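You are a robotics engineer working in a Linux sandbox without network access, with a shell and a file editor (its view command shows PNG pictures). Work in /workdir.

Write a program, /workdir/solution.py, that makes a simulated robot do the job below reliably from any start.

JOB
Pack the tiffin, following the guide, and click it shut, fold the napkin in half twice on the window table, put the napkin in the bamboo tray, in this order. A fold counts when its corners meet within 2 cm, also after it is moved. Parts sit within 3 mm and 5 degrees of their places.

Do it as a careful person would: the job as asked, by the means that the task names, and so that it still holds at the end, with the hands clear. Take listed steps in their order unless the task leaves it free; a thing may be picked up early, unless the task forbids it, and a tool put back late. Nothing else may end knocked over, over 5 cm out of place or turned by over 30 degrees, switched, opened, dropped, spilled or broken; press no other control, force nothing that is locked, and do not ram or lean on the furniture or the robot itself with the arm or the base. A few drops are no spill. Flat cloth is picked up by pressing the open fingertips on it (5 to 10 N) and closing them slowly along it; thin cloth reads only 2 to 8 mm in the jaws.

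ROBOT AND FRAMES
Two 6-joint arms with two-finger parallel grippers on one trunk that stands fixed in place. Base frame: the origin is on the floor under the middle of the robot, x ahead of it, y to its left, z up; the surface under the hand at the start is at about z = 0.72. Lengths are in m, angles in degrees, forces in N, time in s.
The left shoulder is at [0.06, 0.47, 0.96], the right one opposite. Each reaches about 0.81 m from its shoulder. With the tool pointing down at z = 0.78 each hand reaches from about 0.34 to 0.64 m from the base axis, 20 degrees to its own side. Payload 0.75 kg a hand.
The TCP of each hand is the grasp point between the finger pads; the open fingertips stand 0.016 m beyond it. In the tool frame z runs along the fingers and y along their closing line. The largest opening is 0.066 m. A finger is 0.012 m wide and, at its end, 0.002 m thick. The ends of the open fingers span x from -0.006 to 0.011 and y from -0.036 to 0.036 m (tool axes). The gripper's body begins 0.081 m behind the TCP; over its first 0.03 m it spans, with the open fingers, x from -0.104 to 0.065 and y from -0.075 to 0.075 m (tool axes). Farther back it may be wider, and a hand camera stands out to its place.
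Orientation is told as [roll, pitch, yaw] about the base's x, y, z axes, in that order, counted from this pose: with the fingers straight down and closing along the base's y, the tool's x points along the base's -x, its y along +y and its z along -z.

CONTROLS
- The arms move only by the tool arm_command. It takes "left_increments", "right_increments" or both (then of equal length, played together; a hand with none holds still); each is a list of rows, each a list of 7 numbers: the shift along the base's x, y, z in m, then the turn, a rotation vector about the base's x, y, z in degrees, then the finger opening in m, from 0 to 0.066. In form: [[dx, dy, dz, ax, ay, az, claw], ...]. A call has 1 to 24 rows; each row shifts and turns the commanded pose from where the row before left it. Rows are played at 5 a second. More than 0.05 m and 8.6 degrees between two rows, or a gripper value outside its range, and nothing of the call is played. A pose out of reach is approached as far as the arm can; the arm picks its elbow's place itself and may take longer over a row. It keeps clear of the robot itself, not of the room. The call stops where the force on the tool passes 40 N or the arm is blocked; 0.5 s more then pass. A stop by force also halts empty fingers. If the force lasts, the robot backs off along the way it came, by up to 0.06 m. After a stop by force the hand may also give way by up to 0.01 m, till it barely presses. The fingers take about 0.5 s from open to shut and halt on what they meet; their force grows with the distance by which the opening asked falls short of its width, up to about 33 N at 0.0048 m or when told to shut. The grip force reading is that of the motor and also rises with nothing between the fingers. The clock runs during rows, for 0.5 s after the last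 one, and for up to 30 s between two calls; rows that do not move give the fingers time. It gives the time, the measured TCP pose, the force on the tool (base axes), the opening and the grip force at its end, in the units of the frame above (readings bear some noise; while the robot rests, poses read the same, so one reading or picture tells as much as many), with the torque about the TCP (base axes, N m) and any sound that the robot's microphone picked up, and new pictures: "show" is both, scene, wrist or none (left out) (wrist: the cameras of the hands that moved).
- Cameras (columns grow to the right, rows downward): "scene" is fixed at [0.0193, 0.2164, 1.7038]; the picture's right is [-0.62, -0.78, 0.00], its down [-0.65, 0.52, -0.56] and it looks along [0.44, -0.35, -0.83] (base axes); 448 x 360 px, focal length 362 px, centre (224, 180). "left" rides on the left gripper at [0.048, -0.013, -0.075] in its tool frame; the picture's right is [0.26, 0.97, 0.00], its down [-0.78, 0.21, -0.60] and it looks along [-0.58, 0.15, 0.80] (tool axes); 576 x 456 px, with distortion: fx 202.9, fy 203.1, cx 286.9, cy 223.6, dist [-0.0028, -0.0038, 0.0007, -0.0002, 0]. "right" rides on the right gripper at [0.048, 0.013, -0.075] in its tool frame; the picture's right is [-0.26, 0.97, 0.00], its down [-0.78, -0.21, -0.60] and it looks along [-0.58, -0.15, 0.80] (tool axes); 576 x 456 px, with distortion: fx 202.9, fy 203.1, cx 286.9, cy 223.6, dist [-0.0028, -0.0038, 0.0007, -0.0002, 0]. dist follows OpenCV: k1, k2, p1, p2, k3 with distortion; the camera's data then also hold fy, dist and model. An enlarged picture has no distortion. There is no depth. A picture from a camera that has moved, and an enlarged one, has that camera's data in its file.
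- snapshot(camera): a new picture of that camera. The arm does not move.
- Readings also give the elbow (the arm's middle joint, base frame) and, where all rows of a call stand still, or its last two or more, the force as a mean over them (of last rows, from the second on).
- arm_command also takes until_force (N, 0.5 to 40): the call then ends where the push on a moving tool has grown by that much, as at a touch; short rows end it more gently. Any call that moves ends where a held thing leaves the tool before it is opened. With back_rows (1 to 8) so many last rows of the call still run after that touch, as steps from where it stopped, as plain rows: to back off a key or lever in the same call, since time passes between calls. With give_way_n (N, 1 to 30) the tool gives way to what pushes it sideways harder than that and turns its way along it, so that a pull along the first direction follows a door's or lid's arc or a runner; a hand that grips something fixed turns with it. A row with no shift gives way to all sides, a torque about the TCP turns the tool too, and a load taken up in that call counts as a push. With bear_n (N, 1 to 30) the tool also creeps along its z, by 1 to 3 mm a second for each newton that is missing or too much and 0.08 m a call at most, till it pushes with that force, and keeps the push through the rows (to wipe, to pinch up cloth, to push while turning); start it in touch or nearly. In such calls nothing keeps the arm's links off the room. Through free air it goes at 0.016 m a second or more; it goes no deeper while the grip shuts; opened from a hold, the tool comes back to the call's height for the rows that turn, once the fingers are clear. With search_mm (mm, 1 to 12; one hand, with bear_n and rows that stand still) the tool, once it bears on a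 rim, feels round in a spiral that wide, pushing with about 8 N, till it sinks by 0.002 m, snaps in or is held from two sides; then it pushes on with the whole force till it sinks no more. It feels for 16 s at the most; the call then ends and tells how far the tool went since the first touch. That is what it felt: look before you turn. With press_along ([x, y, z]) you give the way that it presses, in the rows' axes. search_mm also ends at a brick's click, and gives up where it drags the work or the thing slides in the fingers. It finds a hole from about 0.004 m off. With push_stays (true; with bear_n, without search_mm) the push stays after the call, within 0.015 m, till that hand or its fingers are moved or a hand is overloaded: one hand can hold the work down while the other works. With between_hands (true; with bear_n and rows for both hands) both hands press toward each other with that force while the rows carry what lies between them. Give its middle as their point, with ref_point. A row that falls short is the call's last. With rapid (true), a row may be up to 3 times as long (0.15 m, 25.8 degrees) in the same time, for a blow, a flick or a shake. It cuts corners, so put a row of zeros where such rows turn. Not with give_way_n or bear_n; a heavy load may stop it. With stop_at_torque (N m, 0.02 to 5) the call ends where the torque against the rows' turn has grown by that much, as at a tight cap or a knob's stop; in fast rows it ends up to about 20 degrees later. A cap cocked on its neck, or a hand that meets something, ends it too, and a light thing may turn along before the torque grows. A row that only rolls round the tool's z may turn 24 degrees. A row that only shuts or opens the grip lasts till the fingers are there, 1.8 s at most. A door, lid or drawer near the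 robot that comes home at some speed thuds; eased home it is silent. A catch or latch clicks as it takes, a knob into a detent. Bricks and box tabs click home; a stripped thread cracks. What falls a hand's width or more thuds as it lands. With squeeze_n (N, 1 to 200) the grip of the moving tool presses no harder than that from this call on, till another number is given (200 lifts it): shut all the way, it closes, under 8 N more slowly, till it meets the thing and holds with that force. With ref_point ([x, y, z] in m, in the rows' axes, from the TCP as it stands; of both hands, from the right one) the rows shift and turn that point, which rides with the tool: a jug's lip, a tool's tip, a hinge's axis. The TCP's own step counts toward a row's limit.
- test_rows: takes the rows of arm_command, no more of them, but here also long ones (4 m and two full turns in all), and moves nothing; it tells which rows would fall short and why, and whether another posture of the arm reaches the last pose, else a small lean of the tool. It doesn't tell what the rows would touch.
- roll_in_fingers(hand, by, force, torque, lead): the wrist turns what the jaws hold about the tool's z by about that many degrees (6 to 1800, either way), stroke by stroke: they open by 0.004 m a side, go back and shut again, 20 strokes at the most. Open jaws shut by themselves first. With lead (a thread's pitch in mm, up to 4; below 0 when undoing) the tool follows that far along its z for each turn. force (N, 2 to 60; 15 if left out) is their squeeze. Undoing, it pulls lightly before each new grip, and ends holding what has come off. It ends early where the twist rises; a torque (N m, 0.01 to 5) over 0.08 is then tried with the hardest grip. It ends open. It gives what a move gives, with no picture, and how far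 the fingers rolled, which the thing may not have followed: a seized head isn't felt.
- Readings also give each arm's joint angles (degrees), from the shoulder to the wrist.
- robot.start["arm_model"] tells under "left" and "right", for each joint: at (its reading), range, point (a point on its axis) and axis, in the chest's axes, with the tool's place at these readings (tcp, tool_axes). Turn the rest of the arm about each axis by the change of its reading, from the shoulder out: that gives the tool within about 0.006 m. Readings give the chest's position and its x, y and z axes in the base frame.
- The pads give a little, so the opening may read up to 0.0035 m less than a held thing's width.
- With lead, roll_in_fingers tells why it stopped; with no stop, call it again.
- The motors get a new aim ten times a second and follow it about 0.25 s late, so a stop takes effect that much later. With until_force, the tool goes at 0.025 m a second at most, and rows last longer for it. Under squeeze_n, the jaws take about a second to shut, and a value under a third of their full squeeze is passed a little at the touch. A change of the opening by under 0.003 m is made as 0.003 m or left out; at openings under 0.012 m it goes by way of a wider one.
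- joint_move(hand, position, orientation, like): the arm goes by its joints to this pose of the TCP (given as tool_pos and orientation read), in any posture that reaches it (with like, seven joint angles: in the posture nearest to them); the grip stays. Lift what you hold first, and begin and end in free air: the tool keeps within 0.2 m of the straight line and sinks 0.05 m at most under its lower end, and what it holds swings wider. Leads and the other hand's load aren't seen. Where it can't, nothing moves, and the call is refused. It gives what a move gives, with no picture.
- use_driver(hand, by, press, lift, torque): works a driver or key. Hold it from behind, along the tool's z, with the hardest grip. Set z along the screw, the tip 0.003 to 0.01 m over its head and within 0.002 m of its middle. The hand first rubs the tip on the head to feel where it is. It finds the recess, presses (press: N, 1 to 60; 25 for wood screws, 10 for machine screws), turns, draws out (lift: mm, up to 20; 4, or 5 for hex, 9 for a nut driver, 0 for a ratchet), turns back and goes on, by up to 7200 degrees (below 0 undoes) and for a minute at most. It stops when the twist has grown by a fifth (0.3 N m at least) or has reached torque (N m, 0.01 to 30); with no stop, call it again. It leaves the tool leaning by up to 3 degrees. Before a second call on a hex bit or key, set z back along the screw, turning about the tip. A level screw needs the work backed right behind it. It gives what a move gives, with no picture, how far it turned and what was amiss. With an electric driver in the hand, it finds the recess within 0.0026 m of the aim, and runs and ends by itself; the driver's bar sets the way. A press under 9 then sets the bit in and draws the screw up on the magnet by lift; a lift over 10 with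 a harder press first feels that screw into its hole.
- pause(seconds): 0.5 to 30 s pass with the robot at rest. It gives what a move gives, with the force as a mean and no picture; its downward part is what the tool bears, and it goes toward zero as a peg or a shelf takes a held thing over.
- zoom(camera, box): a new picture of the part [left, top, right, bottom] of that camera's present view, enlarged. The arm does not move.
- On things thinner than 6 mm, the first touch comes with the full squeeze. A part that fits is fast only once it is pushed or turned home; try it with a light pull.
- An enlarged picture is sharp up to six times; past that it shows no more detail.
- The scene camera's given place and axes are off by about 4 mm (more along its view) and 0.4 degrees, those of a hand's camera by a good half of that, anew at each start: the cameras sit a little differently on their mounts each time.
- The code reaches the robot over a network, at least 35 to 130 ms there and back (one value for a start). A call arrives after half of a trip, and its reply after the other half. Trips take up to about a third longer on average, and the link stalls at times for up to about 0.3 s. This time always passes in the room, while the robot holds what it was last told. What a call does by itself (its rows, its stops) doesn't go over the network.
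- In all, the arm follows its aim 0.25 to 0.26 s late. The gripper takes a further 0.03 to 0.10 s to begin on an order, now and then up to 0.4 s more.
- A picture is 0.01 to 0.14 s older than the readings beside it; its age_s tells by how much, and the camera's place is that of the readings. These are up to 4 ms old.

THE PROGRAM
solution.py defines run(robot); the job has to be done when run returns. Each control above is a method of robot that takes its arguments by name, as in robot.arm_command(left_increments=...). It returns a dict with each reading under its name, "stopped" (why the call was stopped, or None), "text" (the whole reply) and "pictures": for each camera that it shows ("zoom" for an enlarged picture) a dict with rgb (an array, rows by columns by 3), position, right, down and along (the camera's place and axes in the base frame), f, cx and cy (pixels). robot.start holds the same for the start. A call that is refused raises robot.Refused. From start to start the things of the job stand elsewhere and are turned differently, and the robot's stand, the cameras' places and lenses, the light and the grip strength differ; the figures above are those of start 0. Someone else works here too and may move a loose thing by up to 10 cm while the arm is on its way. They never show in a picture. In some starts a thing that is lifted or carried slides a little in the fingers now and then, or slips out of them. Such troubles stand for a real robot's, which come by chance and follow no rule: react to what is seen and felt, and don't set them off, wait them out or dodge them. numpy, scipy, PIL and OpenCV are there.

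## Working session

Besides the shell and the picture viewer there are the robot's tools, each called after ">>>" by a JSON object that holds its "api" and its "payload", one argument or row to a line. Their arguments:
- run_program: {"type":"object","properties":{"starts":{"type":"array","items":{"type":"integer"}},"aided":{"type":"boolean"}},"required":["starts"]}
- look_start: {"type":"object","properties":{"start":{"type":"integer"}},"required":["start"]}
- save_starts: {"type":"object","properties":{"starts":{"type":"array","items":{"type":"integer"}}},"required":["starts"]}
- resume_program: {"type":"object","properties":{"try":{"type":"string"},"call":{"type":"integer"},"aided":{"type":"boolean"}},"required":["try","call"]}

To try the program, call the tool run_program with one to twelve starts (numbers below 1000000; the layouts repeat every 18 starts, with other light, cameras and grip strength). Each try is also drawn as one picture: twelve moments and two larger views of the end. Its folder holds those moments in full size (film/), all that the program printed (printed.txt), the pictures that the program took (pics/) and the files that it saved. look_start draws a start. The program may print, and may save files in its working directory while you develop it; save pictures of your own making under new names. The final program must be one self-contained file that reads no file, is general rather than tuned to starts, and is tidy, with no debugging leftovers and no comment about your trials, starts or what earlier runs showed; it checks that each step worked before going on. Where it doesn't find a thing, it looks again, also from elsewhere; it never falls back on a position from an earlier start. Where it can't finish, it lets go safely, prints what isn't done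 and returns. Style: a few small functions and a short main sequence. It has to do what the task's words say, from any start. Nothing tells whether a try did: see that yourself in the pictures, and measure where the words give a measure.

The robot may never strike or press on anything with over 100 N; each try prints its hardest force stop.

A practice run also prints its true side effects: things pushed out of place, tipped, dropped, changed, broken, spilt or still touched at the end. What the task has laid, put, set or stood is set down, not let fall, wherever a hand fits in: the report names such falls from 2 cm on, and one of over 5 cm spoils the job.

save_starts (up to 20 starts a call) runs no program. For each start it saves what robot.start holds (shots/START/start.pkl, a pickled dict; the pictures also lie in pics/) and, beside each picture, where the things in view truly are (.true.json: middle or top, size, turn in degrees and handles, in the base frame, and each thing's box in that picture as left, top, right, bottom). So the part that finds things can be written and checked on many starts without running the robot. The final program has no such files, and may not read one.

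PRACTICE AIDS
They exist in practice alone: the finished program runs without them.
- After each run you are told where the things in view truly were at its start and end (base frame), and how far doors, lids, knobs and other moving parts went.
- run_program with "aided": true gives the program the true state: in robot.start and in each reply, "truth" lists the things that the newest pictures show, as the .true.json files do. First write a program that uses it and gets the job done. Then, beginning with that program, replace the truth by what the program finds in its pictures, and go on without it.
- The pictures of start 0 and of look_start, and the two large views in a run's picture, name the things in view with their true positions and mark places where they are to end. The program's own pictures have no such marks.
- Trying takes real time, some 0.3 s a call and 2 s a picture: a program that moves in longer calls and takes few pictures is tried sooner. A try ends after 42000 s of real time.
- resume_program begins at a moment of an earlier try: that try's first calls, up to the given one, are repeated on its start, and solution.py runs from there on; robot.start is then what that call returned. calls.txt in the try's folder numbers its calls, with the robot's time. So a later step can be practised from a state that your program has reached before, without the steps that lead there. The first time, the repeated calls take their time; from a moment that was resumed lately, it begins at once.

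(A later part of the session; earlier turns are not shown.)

View /workdir/v/a.png

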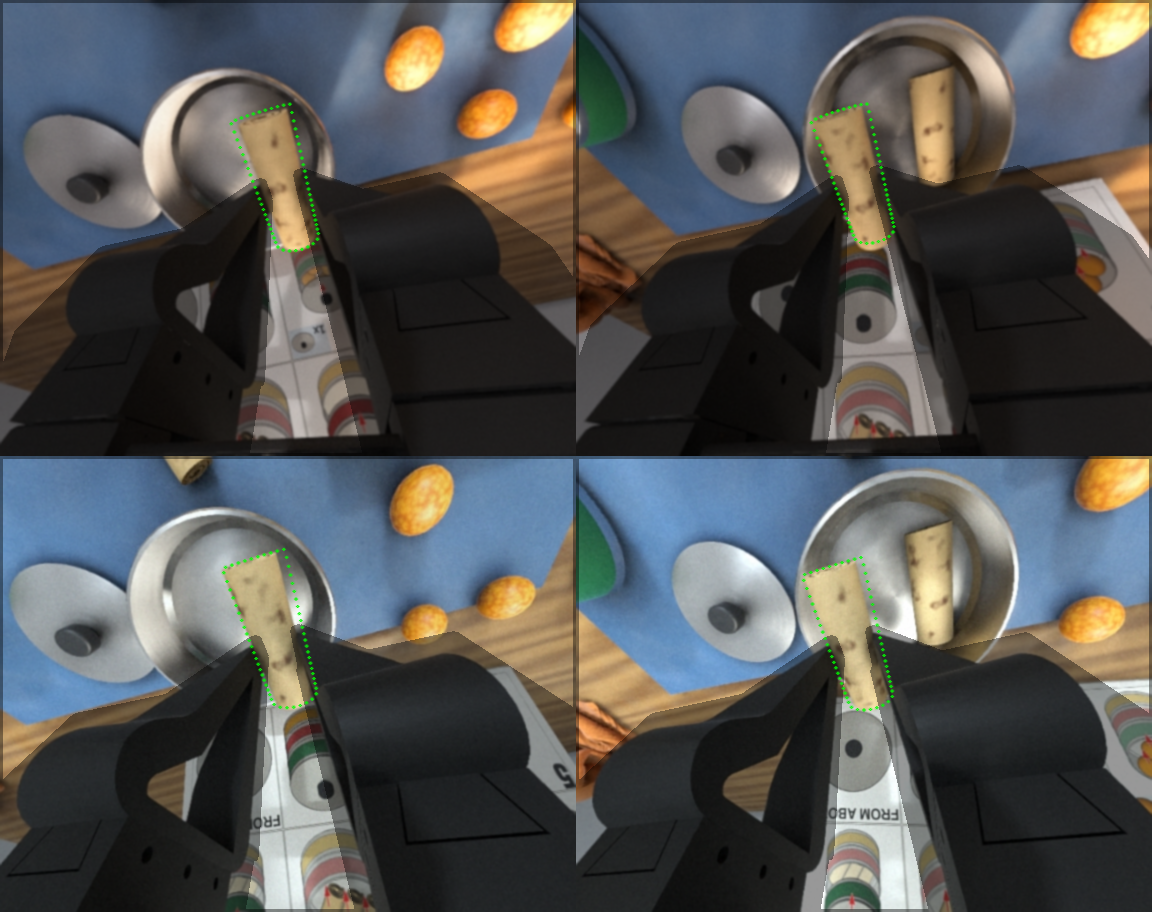

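```bash
cd /workdir && python3 - <<'E'
p='src/60_tiffin.py'; s=open(p).read()
s=s.replace("8, 0, (0.01, 0.0001, 0.002, 0.002, 0.05, 0.003))","8, 0, (0.01, 0.001, 0.0003, 0.002, 0.005, 0.01))")
s=s.replace('''Grip(0, -0.003, (0.054, 0.044), (0.028, 0.040), 8, 0.2, (0.01, 0.0001, 0.002,''','''Grip(0, -0.002, (0.054, 0.043), (0.028, 0.040), 8, 0.26, (0.01, 0.0005, 0.002,''')
s=s.replace("view.tool).support > 0.25:","view.tool).support > 0.2:")
s=s.replace("goal - rot @ self.pos + self.thing.shape.height * (rot @ self.rot @ UP - UP) * [1, 1, 0], rot","goal - rot @ self.pos + limited(self.thing.shape.height * at(rot @ self.rot @ UP, 0), 0.003), rot")
s=s.replace("travel(bench, *hold.pose(at(tin.pos + offset, tin.pos[2] + food.shape.height + 0.012), rot))","travel(bench, *hold.pose(tin.pos + 0.055 * UP, rot))")
s=s.replace("LADDOO_SLOTS = [(0.0195, 0.0195, 0), (0.0195, -0.0195, 0), (-0.0195, -0.0195, 0), (-0.0195, 0.0195, 0)]","LADDOO_SLOTS = [(0.0195 * x, 0.0195 * y, 0.001) for x, y in ((1, -1), (-1, 1), (1, 1), (-1, -1))]")
open(p,'w').write(s)
p='src/50_things.py'; s=open(p).read()
s=s.replace('''        seen = best.support > (0.25 if thing.kind == "roti" and best.stain([view]) < 0.045 else 0.4)
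''','''        wedged = thing.kind == "roti" and thing.pos[2] > BOARD_Z + 0.03 and best.stain([view]) < 0.045   # its sides hardly show
        seen = best.support > (0.12 if wedged else 0.35)
''')
open(p,'w').write(s)
E
cat t_naph.py t16.py t20.py
```

```text
def napkin_hooks(d):
    L,R=d.L,d.R; d.n=0; m=lambda v:(np.array(v)*1e3).round().astype(int).tolist(); d.stage=1
    def pic(tag,p=P(.39,-.05,.76),h=.2):
        r=d.scene(p,h); cv2.imwrite('z_%02d_%s.png'%(d.n,tag),r['pictures']['zoom']['rgb'][...,::-1]); d.n+=1
    def dbg(tag,*a):
        if DRY or tag in('survey','slid'): return
        if tag=='aim':
            c=np.array([mine(d,k) for k in corners(d)]); e=unit(c[0]+c[3]-c[1]-c[2]); print('   aim',[m((p-c.mean(0))@e) for p in a],m((a[0]-c.mean(0))@np.cross(UP,e)),end=' '); return
        if tag=='closed': print('up %.1f'%(a[0]*1e3),end=' '); return
        if tag=='pressed':
            d.closed=[]
            for A in a[0]: d.look(A,tag)
            return
        if tag=='shut':
            for A in a[0]: d.look(A,tag)
            c=np.array([mine(d,k) for k in corners(d)]); o=[]
            for A in a[0]:
                y=unit(at(A.rot[:,1],0)); k=np.argsort(np.linalg.norm(c-A.tip,axis=1))[:2 if d.stage==1 else 4]; o.append(m((c[np.sort(k)]-A.tip)@y))
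            print(d.stage,'shut',o,end=' '); return
        if tag=='lifted':
            print('w',[A.width for A in a[0]],end=' ')
            for A in a[0]: d.look(A,tag)
            return
        pic(tag,at((L if d.stage==2 else R).tip,.75) if d.stage>1 else P(.39,0,.75),.16)
        c=corners(d); B=np.array([heading(a[0]),heading(a[0]+np.pi/2),UP]); k=[2] if tag=='hang' else [0,1]
        if tag=='down': return
        if d.stage==1: print(tag,m((B@(c[1]-c[2]))[k]),m((B@(c[0]-c[3]))[k]),end=' ')
        else: print(tag,'R-L,out-in,twist',m((np.array([[-.5,.5,.5,-.5],[-.5,-.5,.5,.5],[.5,-.5,.5,-.5]])@c@B.T)[:,k]),end=' ')
        if tag=='left': print('MAX %d'%round(1e3*max(np.linalg.norm(p-q) for p in c for q in c if d.stage>1 or np.linalg.norm(p-q)<.1)),'t=%.0f'%max(R.reply['t'],L.reply['t'])); d.stage+=1
    globals().update(DEBUG=dbg,nap=lambda *a:None)
    if DRY:
        y=float(os.environ.get('YAW',0)); d.boxes=[(P(.4,.07,.72),P(.26,.26,0),y)]+[(P(.40,.035,.72),P(.13,.26,0),.15)]+[(P(.35,-.025,.72),P(.13,.13,0),0.)]
        class Fake:
            def __init__(s,*a): pass
            def box(s): return d.boxes.pop(0)
            def edge(s,p,i): return p
        globals().update(Cloth=Fake,edge_middle=lambda c,g,i:g)
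def park(A): A.move(*A.reaching(P(.33,np.sign(A.shoulder[1])*.3,.95),hand_pose(np.sign(A.shoulder[1])*.5)))
def napkin_steps(d,steps):
    L,R=d.L,d.R; edge=d.board[0]-.22; napkin_hooks(d); d.stage=steps[0]; tray=mine(d,d.true('bamboo tray')[0]['centre'])
    if 1 in steps:
        box=survey(L,P(edge+.2,.1,TABLE_Z))
        for _ in range(3):
            if gap(box[0]+.1*heading(box[2]-np.pi/2),R.shoulder)<.6 and box[0][0]>.33: break
            mid=P(max(.39,edge+.16),.06,TABLE_Z); slide_napkin(L,box[0],mid-box[0]); box=survey(L,mid)
        first_fold(L,R,box,P(.34,.025,TABLE_Z)); park(R)
    if 2 in steps:
        box=survey(L,P(.4,.03,TABLE_Z)); second_fold(L,box,P(.43,.12,TABLE_Z))
    if 3 in steps:
        box=survey(R,P(.35,-.02,TABLE_Z)); put_napkin(R,box,tray)
def run(robot):
    d=Dev(robot); L,R=d.L,d.R; hook(d); c=d.true('napkin')[0]['centre']
    globals().update(DEPTH=.024,WIDE=.062 if c[1]<.1 else .054); print('WIDE',WIDE)
    try:
        L.move(P(.3,.3,.95)); d.calib(); calibL(d); napkin_steps(d,(1,2))
    except Trouble as e: print('TROUBLE',e)
    finally: d.save()
def hold(A,w,n,**o): return play({A:[[0]*6+[x] for x in w]},bear_n=n,press_along=[0,0,-1],**o)
def touch(d,p,yaw,w,n):
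    R=d.R; R.opening=w; pos,rot=R.reaching(p,hand_pose(yaw),yaw); creep=0.004*unit(at(pos-R.shoulder,0)); R.move(pos+.07*UP,rot)
    for h in(.035,.014): settle({R:(pos-creep+h*UP,rot)},h/6)
    play({R:[[*-creep/9,0,0,0,w]]*9},bear_n=n,press_along=[0,0,-1]); play({R:[levelling(R)]+[[0]*6+[w]]*2},bear_n=n,press_along=[0,0,-1]); return pos,rot
def frame(d):
    d.scene(P(.4,.03,.74),.2); c=np.array([mine(d,k) for k in corners(d)]); e=unit(c[0]+c[3]-c[1]-c[2]); return at(c.mean(0),.7215),e,np.cross(UP,e)
def gather(d,p,yaw,stages,up):
    R=d.R
    for k,(w,w2) in enumerate(stages):
        if k: R.move(p0+.008*UP,rot,within=.003); R.grip(w); hold(R,[w]*6,9)
        else: pos,rot=touch(d,p,yaw,w,9); p0=R.pos
        hold(R,np.linspace(w,w2,9)[1:].tolist()+[w2],9); R.opening=w2
    R.move(p0+up*UP,rot,within=.0012); z=R.pos[2]-p0[2]; R.grip(0,2); print('z %.1f'%(z*1e3),end=' '); DEBUG('shut',[R]); return rot
def run(robot):
    k=int(open('/workdir/k.txt').read()); open('/workdir/k.txt','w').write(str(k+1))
    d=Dev(robot,'/workdir/data/s42_7.pkl'); L,R=d.L,d.R; napkin_hooks(d); d.stage=2; d.closed=[]
    R.move(*R.reaching(P(.4,0,.85),hand_pose(0))); tray=mine(d,d.true('bamboo tray')[0]['centre'])
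    stages,up,loop,K=(([(.056,.022)],.006,.025,'across'),([(.066,.03)]*2,.01,.045,'edge'),([(.066,.024)],.008,.03,'deep'))[k%3]; print(stages,up,K)
    o,e,inn=frame(d); yaw=bearing(e)-np.pi/2; rot=gather(d,o+.06*inn-.002*e,yaw,stages,up)
    end=P(.365,-.05,TABLE_Z); drape({R:(np.zeros(3),rot)},yaw-np.pi/2,end,-np.pi/2,.15,.133-loop,loop)
    R.opening=OPEN; R.move(*R.reaching(end+.14*UP,hand_pose(0))); C=Cloth([d.look(R,'hover')],end+.03*Y); mid,sides,ang=C.box(); inw=heading(ang+np.pi/2); crease=C.edge(mid-inw*sides[1]/2,inw); print((sides*1e3).round(),round(np.degrees(ang)),end=' ')
    w,off,yaw={'across':(.044,.022,ang+np.pi/2),'edge':(.036,.01,ang),'deep':(.062,.024,ang)}[K]
    rot=gather(d,crease+off*inw,yaw,[(w,.02)],.004); p=R.tip; goal=at(tray,TRAY_FLOOR)-(.055-off)*Y; rim=at(tray,.749)+.095*Y
    sweep({R:[R.reaching(t,rot) for t in(p+.02*UP,at(rim+.02*Y,.775),at(rim-.02*Y,.77),goal+.03*UP,goal+.012*UP)]},.01); DEBUG('down',-np.pi/2)
    hold(R,[0]*6+np.linspace(.01,w,6).tolist(),5); R.opening=w; R.move(R.pos+.1*UP); DEBUG('left',-np.pi/2)
    d.save()
```

```bash
cd /workdir; ./build.sh t.py; ls -d runs/04[1-6]* runs/054*; cat > a.py <<'E'
from off import *
import off,glob
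off.DEBUG=lambda *a:None
def stripes(view,point,across,span,PER=.028):
    a,b=np.meshgrid(np.arange(*span,.001),np.arange(-.03,.03,.001),indexing='ij')
    px=view.project(point+a[...,None]*across+b[...,None]*np.cross(UP,across)); rgb,seen=sample(view.rgb,px),sample(view.free,px)>.5
    tone=(rgb@[1,-2,1])/(rgb.sum(2)+20); w=2*np.pi/PER*np.array([a[seen],b[seen]])
    A=np.c_[np.sin(w).T,np.cos(w).T,np.ones(seen.sum())]; x=np.linalg.lstsq(A,tone[seen],rcond=None)[0]
    return np.arctan2(x[2],x[0])*PER/2/np.pi,np.hypot(x[0],x[2]),np.uint8(rgb*(.5+.5*seen[...,None]))
ims=[]
for f in sorted(glob.glob('runs/042_*/state.pkl')+glob.glob('runs/054_*/state.pkl')):
    n=int(f.split('start')[1].split('/')[0]); d=load(f,n); k=0
    for v in d.views:
        if v.tag not in('pressed','shut'): continue
        k+=1
        if k>4: break
        o=[o for o in v.truth if o['name']=='napkin']
        if not o: continue
        c=np.array([mine(d,p) for p in o[0]['own_corners']]); tip=at(v.from_tool(TIP),.721); y=unit(at(v.tool[:,1],0)); y*=np.sign(y[0])
        kk=np.argsort(np.linalg.norm(c-tip,axis=1))[:2]; e=np.sort((c[kk]-tip)@y)
        if v.tag=='pressed': r=stripes(v,tip,y,(-.042,.042)); print(f[5:17],v.arm.side[0],'pressed off %.1f'%(-e.mean()*1e3),'phase %.1f amp %.2f'%(r[0]*1e3,r[1]))
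        else:
            r=[stripes(v,tip,y,s) for s in((-.068,-.012),(.012,.068))]; print('      ',v.arm.side[0],'shut',(e*1e3).round(),['%.1f %.2f'%(q[0]*1e3,q[1]) for q in r])
        if len(ims)<16: ims.append(cv2.resize(stripes(v,tip,y,(-.07,.07))[2].transpose(1,0,2),None,fx=2.5,fy=2.5))
cv2.imwrite('v/a.png',np.vstack([np.hstack(ims[i:i+4]) for i in range(0,16,4)])[...,::-1])
E
python3 a.py
```

```text
runs/041_start3
runs/041_start5
runs/041_start7
runs/041_start8
runs/042_start10
runs/042_start13
runs/042_start3
runs/042_start5
runs/042_start6
runs/042_start7
runs/043_start7
runs/044_start7
runs/045_start7
runs/046_start10
runs/046_start16
runs/046_start17
runs/046_start2
runs/046_start3
runs/046_start5
runs/046_start6
runs/046_start7
runs/054_start0
runs/054_start21
runs/054_start22
runs/054_start24
runs/054_start25
runs/054_start26
runs/054_start29
runs/054_start34
042_start10/ l pressed off -10.5 phase -4.6 amp 0.08
042_start10/ r pressed off -9.3 phase 0.3 amp 0.08
       l shut [-106.  122.] ['10.8 0.08', '-13.8 0.06']
       r shut [-107.  124.] ['-13.8 0.07', '-12.0 0.06']
042_start13/ l pressed off -4.0 phase -3.8 amp 0.08
042_start13/ r pressed off -4.4 phase 0.5 amp 0.08
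       l shut [-110.  120.] ['8.2 0.06', '13.9 0.07']
       r shut [-101.   92.] ['3.4 0.08', '5.5 0.03']
042_start3/s l pressed off 0.3 phase -4.3 amp 0.08
042_start3/s r pressed off -2.0 phase 0.1 amp 0.07
       l shut [-117.  110.] ['9.5 0.08', '-12.4 0.08']
       r shut [-107.  119.] ['6.8 0.08', '12.4 0.08']
042_start5/s l pressed off -4.3 phase -6.3 amp 0.08
042_start5/s r pressed off -0.9 phase 0.6 amp 0.09
       l shut [-104.  124.] ['0.1 0.08', '5.3 0.07']
       r shut [-114.  116.] ['11.4 0.07', '-12.7 0.09']
042_start6/s l pressed off -2.8 phase -4.0 amp 0.08
042_start6/s r pressed off -2.2 phase -2.5 amp 0.07
       l shut [-113.  114.] ['8.6 0.06', '-12.0 0.07']
       r shut [-113.  117.] ['9.9 0.06', '-12.9 0.06']
042_start7/s l pressed off -5.7 phase -4.6 amp 0.08
042_start7/s r pressed off -1.0 phase 2.6 amp 0.09
       l shut [-112.  115.] ['10.8 0.07', '-12.8 0.07']
       r shut [-111.  119.] ['12.8 0.07', '-11.4 0.08']
054_start0/s l pressed off -6.8 phase -7.0 amp 0.08
054_start0/s r pressed off 1.7 phase 2.2 amp 0.07
       l shut [-103.  118.] ['1.8 0.07', '12.1 0.06']
       r shut [-114.  116.] ['12.2 0.06', '-13.5 0.08']
054_start21/ l pressed off -2.1 phase -5.4 amp 0.08
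054_start21/ r pressed off -0.2 phase 1.1 amp 0.08
       l shut [-109.  121.] ['3.1 0.07', '5.8 0.07']
       r shut [-113.  116.] ['11.7 0.07', '14.0 0.08']
054_start22/ l pressed off 1.7 phase -5.8 amp 0.08
054_start22/ r pressed off 3.4 phase 2.0 amp 0.08
       l shut [-111.  121.] ['2.1 0.08', '5.4 0.07']
       r shut [-116.  102.] ['11.0 0.07', '-3.4 0.08']
054_start24/ l pressed off -3.0 phase -6.7 amp 0.08
054_start24/ r pressed off -1.1 phase 0.4 amp 0.08
       l shut [-107.  124.] ['1.1 0.08', '5.2 0.07']
       r shut [-114.  116.] ['10.5 0.07', '-11.5 0.07']
054_start25/ l pressed off -7.9 phase -5.0 amp 0.08
054_start25/ r pressed off -2.3 phase 0.9 amp 0.08
       l shut [-113.  117.] ['11.3 0.08', '-12.6 0.07']
       r shut [-110.  104.] ['11.0 0.07', '0.2 0.05']
054_start26/ l pressed off 4.5 phase 2.4 amp 0.09
054_start26/ r pressed off -0.8 phase 0.4 amp 0.09
       l shut [-116.  111.] ['11.1 0.08', '-9.4 0.08']
       r shut [-110.  110.] ['8.1 0.08', '-5.4 0.08']
054_start29/ l pressed off -0.4 phase 3.5 amp 0.08
054_start29/ r pressed off -5.7 phase 0.4 amp 0.08
       l shut [-106.  110.] ['9.6 0.07', '-5.9 0.04']
       r shut [-110.  122.] ['12.2 0.07', '-13.1 0.07']
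054_start34/ l pressed off -6.9 phase -3.9 amp 0.08
054_start34/ r pressed off -2.0 phase 1.9 amp 0.08
       l shut [-109.  116.] ['9.7 0.08', '-12.4 0.06']
       r shut [-110.  120.] ['11.7 0.08', '-12.6 0.08']
```

View /workdir/v/a.png

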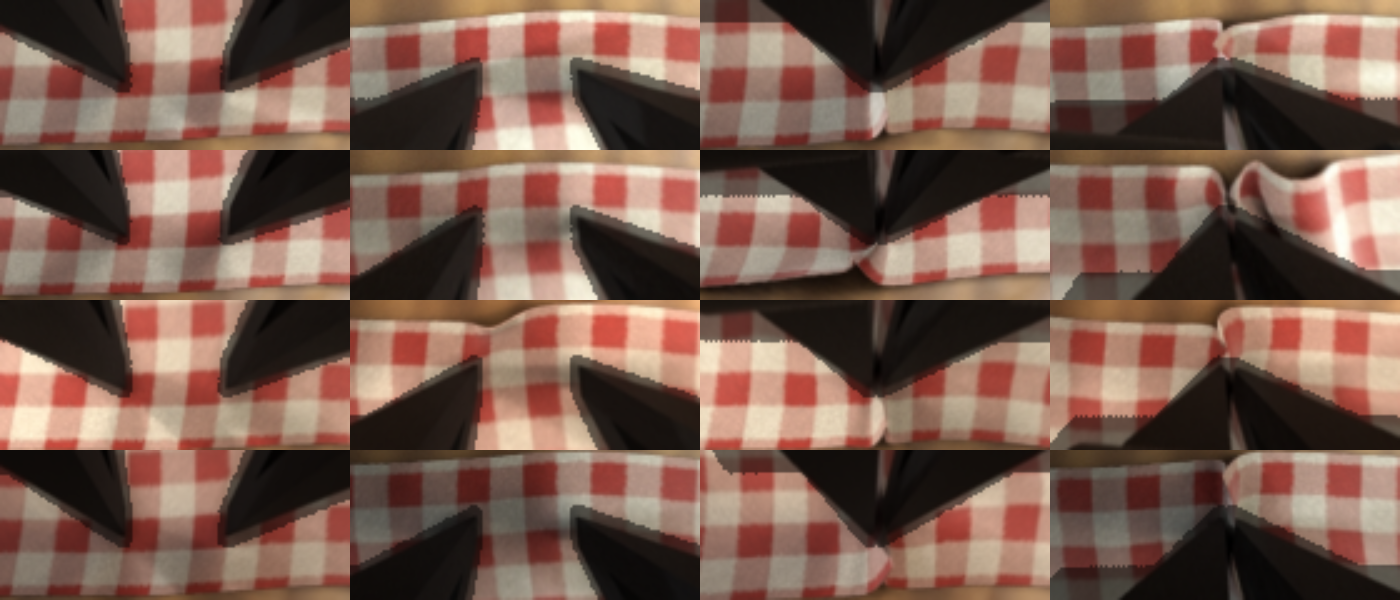

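```bash
cd /workdir && wc -l src/*.py t_*.py && cat build.sh && cat src/10_head.py src/20_arm.py
```

```text
   81 src/10_head.py
  191 src/20_arm.py
  141 src/30_view.py
  116 src/40_calib.py
  206 src/50_things.py
   30 src/55_survey.py
  365 src/60_tiffin.py
  224 src/70_napkin.py
   34 t_collect.py
   71 t_common.py
   62 t_nap.py
   50 t_naph.py
   35 t_tif.py
 1606 total
#!/bin/bash
# usage: build.sh [tail]   (default: src/90_main.py)
cd /workdir; cat src/[1-8]*.py > lib.py; cat lib.py ${1:-src/90_main.py} > solution.py; python3 -m py_compile solution.py
"""Pack the tiffin, fold the napkin twice and lay it in the bamboo tray."""
import re
from collections import namedtuple
from itertools import product

import cv2
import numpy as np
from scipy.ndimage import map_coordinates
from scipy.optimize import least_squares
from scipy.spatial import cKDTree
from scipy.spatial.transform import Rotation

TABLE_Z, BOARD_Z, TRAY_FLOOR = 0.720, 0.729, 0.733
BOARD_HALF = np.array([0.165, 0.300])
OPEN = 0.066
TIP = np.array([0.004, 0.0, 0.016])            # the fingertips' middle, in tool axes
UP = np.array([0.0, 0.0, 1.0])
DOWN_POSE = np.diag([-1.0, 1.0, -1.0])


class Trouble(Exception):
    """A step that cannot be finished."""


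class Mishap(Trouble):
    """Something went wrong, and the step may be tried again."""


# ---------------------------------------------------------------- geometry

def turn(vector):
    return Rotation.from_rotvec(vector).as_matrix()


def turn_between(a, b):
    """The rotation vector, in base axes, that takes orientation a to b."""
    return Rotation.from_matrix(b @ a.T).as_rotvec()


def heading(angle):
    return np.array([np.cos(angle), np.sin(angle), 0.0])


def bearing(vector):
    return np.arctan2(vector[1], vector[0])


def wrap(angle, period=2 * np.pi):
    return (angle + period / 2) % period - period / 2


def unit(v):
    return v / np.linalg.norm(v, axis=-1, keepdims=True)


def limited(vector, most):
    return vector * most / max(most, np.linalg.norm(vector))


def at(point, z):
    return np.array([point[0], point[1], z])


def gap(a, b):
    """The distance between two points on the plan."""
    return float(np.hypot(a[0] - b[0], a[1] - b[1]))


def leaning(lean, toward):
    """The turn that swings a hand's fingertips by an angle toward a bearing."""
    return turn(lean * np.cross(heading(toward), UP))


def hand_pose(yaw, lean=0.0, toward=0.0):
    """Fingers down, turned by yaw, and then leant."""
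    return leaning(lean, toward) @ turn(yaw * UP) @ DOWN_POSE


def tip_pose(tip, rot):
    """The pose of the TCP that puts the fingertips at tip."""
    return tip - rot @ TIP, rot

# ---------------------------------------------------------------- arms

class Arm:
    """One arm. Poses are true ones: the readings corrected by the calibrated joint offsets."""
    JOINTS = [0, 1, 3, 4, 5, 6]
    FRICTION = np.radians([0.27, 0.60, 0.42, 0.12, 0.18, 0.22])   # command lead that starts a joint

    def __init__(self, robot, side):
        self.robot, self.side = robot, side
        model, chest = robot.start["arm_model"][side], np.array(robot.start["chest position"])
        self.zero = np.radians(model["at"])[self.JOINTS]
        self.limits = np.radians(model["range"])[self.JOINTS]
        self.points = np.array(model["point"])[self.JOINTS] + chest
        self.axes = unit(np.array(model["axis"])[self.JOINTS])
        self.tcp = np.array(model["tcp"]) + chest
        self.tool = Rotation.from_matrix(np.transpose(model["tool_axes"])).as_matrix()
        self.shoulder = self.points[1]
        self.offsets, self.mount, self.lead = np.zeros(6), np.zeros(6), np.zeros(6)
        self.opening = OPEN
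        self.read(robot.start)

    def forward(self, q):
        """Tool position, orientation and Jacobian at joint angles q."""
        rot, shift, axes, points = np.eye(3), np.zeros(3), [], []
        for axis, point, step in zip(self.axes, self.points, turn(self.axes * (q - self.zero)[:, None])):
            axes.append(rot @ axis)
            points.append(rot @ point + shift)
            shift, rot = rot @ (point - step @ point) + shift, rot @ step
        pos = rot @ self.tcp + shift
        return pos, rot @ self.tool, np.hstack([np.cross(axes, pos - points), axes]).T

    def inverse(self, pos, rot, q):
        for _ in range(30):
            p, r, jac = self.forward(q)
            error = np.r_[pos - p, turn_between(r, rot)]
            if np.abs(error).max() < 2e-5:
                return q
            step = np.linalg.solve(jac.T @ jac + 1e-5 * np.eye(6), jac.T @ error)
            q = q + step / max(1.0, np.abs(step).max() / 0.4)
        return None

    def read(self, reply):
        self.reply = reply
        rot = Rotation.from_euler("xyz", reply[f"{self.side}_orientation"], degrees=True).as_matrix()
        q = np.radians(reply[f"{self.side}_joint angles"])[self.JOINTS]
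        pos, model_rot, jac = self.forward(q)
        error = np.r_[reply[f"{self.side}_tool_pos"] - pos, turn_between(model_rot, rot @ DOWN_POSE)]
        weight = np.array([1, 1, 1, 0.1, 0.1, 0.1])
        self.q = q + np.linalg.lstsq(np.vstack([jac * weight[:, None], 0.1 * np.eye(6)]),
                                     np.r_[error * weight, np.zeros(6)], rcond=None)[0]
        self.width, self.squeeze = reply[f"{self.side}_width"], reply[f"{self.side}_grip_force"]
        self.force = np.array(reply[f"{self.side}_ft_force"])

    @property
    def pos(self):
        return self.forward(self.q + self.offsets)[0]

    @property
    def rot(self):
        return self.forward(self.q + self.offsets)[1]

    @property
    def tip(self):
        """The middle between the fingertips."""
        return self.pos + self.rot @ TIP

    def trace(self, poses, q=None):
        """Joint readings along a list of poses, or None if the arm cannot follow them."""
        path = [(self.q if q is None else q) + self.offsets]
        for pos, rot in poses:
            path.append(self.inverse(pos, rot, path[-1]))
            if path[-1] is None or (np.abs(path[-1] - self.offsets - self.limits.T) < 0.005).any():
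                return None
        return np.array(path[1:]) - self.offsets

    def line(self, pos, rot, step=0.03):
        """Poses on the straight way from here to a pose; the wrist rolls the way that its range allows."""
        p, r = self.pos, self.rot
        goal = self.posture(pos, rot)
        roll = 0.0 if goal is None else (goal - self.q - self.offsets)[5] * (self.axes[5] @ self.tool[:, 2])
        spin = turn_between(r @ turn(roll * UP), rot)
        angle = np.linalg.norm(spin + roll * r[:, 2]) if abs(roll) < 0.3 else np.linalg.norm(spin) + abs(roll)
        count = int(max(np.linalg.norm(pos - p) / step, angle / np.radians(7))) + 1
        return [(p + (pos - p) * k, turn(spin * k) @ r @ turn(roll * k * UP)) for k in np.arange(1, count + 1) / count]

    def posture(self, pos, rot, margin=0.03):
        """The joint angles, elbow up and wrist bent, that reach a pose with this much to spare; or None."""
        q = np.array([0.0, 0.3, 1.5, 0.0, 1.2, 0.0])
        q[0] = self.axes[0, 2] * bearing(pos - 0.2 * rot[:, 2] - self.shoulder)
        _, near, jac = self.forward(q)
        q[5] = turn_between(near, rot) @ jac[3:, 5]
        q = self.inverse(pos, rot, q)
        if q is None:
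            return None
        q[5] = wrap(q[5])
        inside = (np.abs(q - self.offsets - self.limits.mean(1)) < np.ptp(self.limits, axis=1) / 2 - margin).all()
        return q if inside and q[4] > 0.15 else None

    def reaching(self, tip, rot, toward=None):
        """The pose with the fingertips at tip, leant from rot toward a bearing no more than the reach asks."""
        toward = bearing(tip - self.shoulder) if toward is None else toward
        for lean in np.arange(0, 1.0, 0.04):
            pose = tip_pose(tip, leaning(lean, toward) @ rot)
            q = self.posture(*pose, margin=0.1)
            if q is not None and q[2] > 0.7:
                return pose
        return tip_pose(tip, rot)

    def rows(self, path):
        """Increments along a joint path, each joint led by its friction; and the last aim."""
        last, rows = self.q, []
        pos, rot, _ = self.forward(last + self.lead)
        for q in path:
            self.lead = np.clip(self.lead + 8 * (q - last), -self.FRICTION, self.FRICTION)
            p, r, _ = self.forward(q + self.lead)
            shift, spin = limited(p - pos, 0.049), limited(turn_between(rot, r), 0.148)
            rows.append([*shift, *np.degrees(spin), self.opening])
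            last, pos, rot = q, pos + shift, turn(spin) @ rot
        return rows, last + self.lead

    def follow(self, poses, **options):
        return follow({self: poses}, **options)

    def move(self, pos, rot=None, step=0.03, within=None, **options):
        """Go straight to a pose; with `within`, correct until the TCP is that near."""
        rot = self.rot if rot is None else rot
        self.follow(self.line(pos, rot, step), **options)
        for _ in range(6 if within else 0):
            if np.linalg.norm(self.pos - pos) < within:
                break
            self.follow(self.line(pos, rot, step))
        return self.reply

    def grip(self, opening, rows=1, **options):
        """Take the fingers to an opening in so many rows."""
        start, self.opening = min(self.width, OPEN), opening
        return play({self: [[0] * 6 + [w] for w in np.linspace(start, opening, rows + 1)[1:]]}, **options)


def play(rows, **options):
    """Play the rows of one arm, or of both at once; "short" tells after which row an arm fell short."""
    arms = list(rows)
    for first in range(0, len(rows[arms[0]]), 24):
        increments = {f"{arm.side}_increments": rows[arm][first:first + 24] for arm in arms}
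        reply = arms[0].robot.arm_command(**increments, **options)
        short = re.search(r"out of reach.*?row (\d+)", reply["text"])
        reply["short"] = short and first + int(short[1])
        if reply["stopped"] or short:
            break
    for arm in arms:
        arm.read(reply)
    return reply


def follow(poses, **options):
    """Take one arm, or both in step, through closely spaced poses."""
    plans = {}
    for arm, way in poses.items():
        path = arm.trace(way)
        if path is None:
            raise Mishap(f"the {arm.side} arm cannot reach {np.round(way[-1][0], 3)}")
        plans[arm] = arm.rows(path)
    reply = play({arm: rows for arm, (rows, _) in plans.items()}, **options)
    for arm, (_, aim) in plans.items():
        arm.lead = np.clip(aim - arm.q, -1.3 * arm.FRICTION, 1.3 * arm.FRICTION) * (not reply["stopped"] and not reply["short"])
    if reply["stopped"]:
        raise Mishap(reply["stopped"])
    if reply["short"] and reply["short"] < len(way):
        return follow({arm: way[reply["short"]:] for arm, way in poses.items()}, **options)
    return reply


def sweep(ways, step=0.02):
    """Take one arm, or both in step, through poses that may lie far apart."""
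    last, poses = [(arm.pos, arm.rot) for arm in ways], {arm: [] for arm in ways}
    for goals in zip(*ways.values()):
        legs = [(pos, rot, goal[0] - pos, turn_between(rot, goal[1])) for (pos, rot), goal in zip(last, goals)]
        count = 1 + int(max(max(np.linalg.norm(shift) / step, np.linalg.norm(spin) / 0.11) for *_, shift, spin in legs))
        for arm, (pos, rot, shift, spin) in zip(ways, legs):
            poses[arm] += [(pos + shift * k, turn(spin * k) @ rot) for k in np.arange(1, count + 1) / count]
        last = goals
    return follow(poses)


def settle(goals, within=0.002):
    """Bring one hand, or both, to rest at poses."""
    for _ in range(5):
        sweep({arm: [goal] for arm, goal in goals.items()})
        if all(np.linalg.norm(arm.pos - pos) < within for arm, (pos, _) in goals.items()):
            break
```

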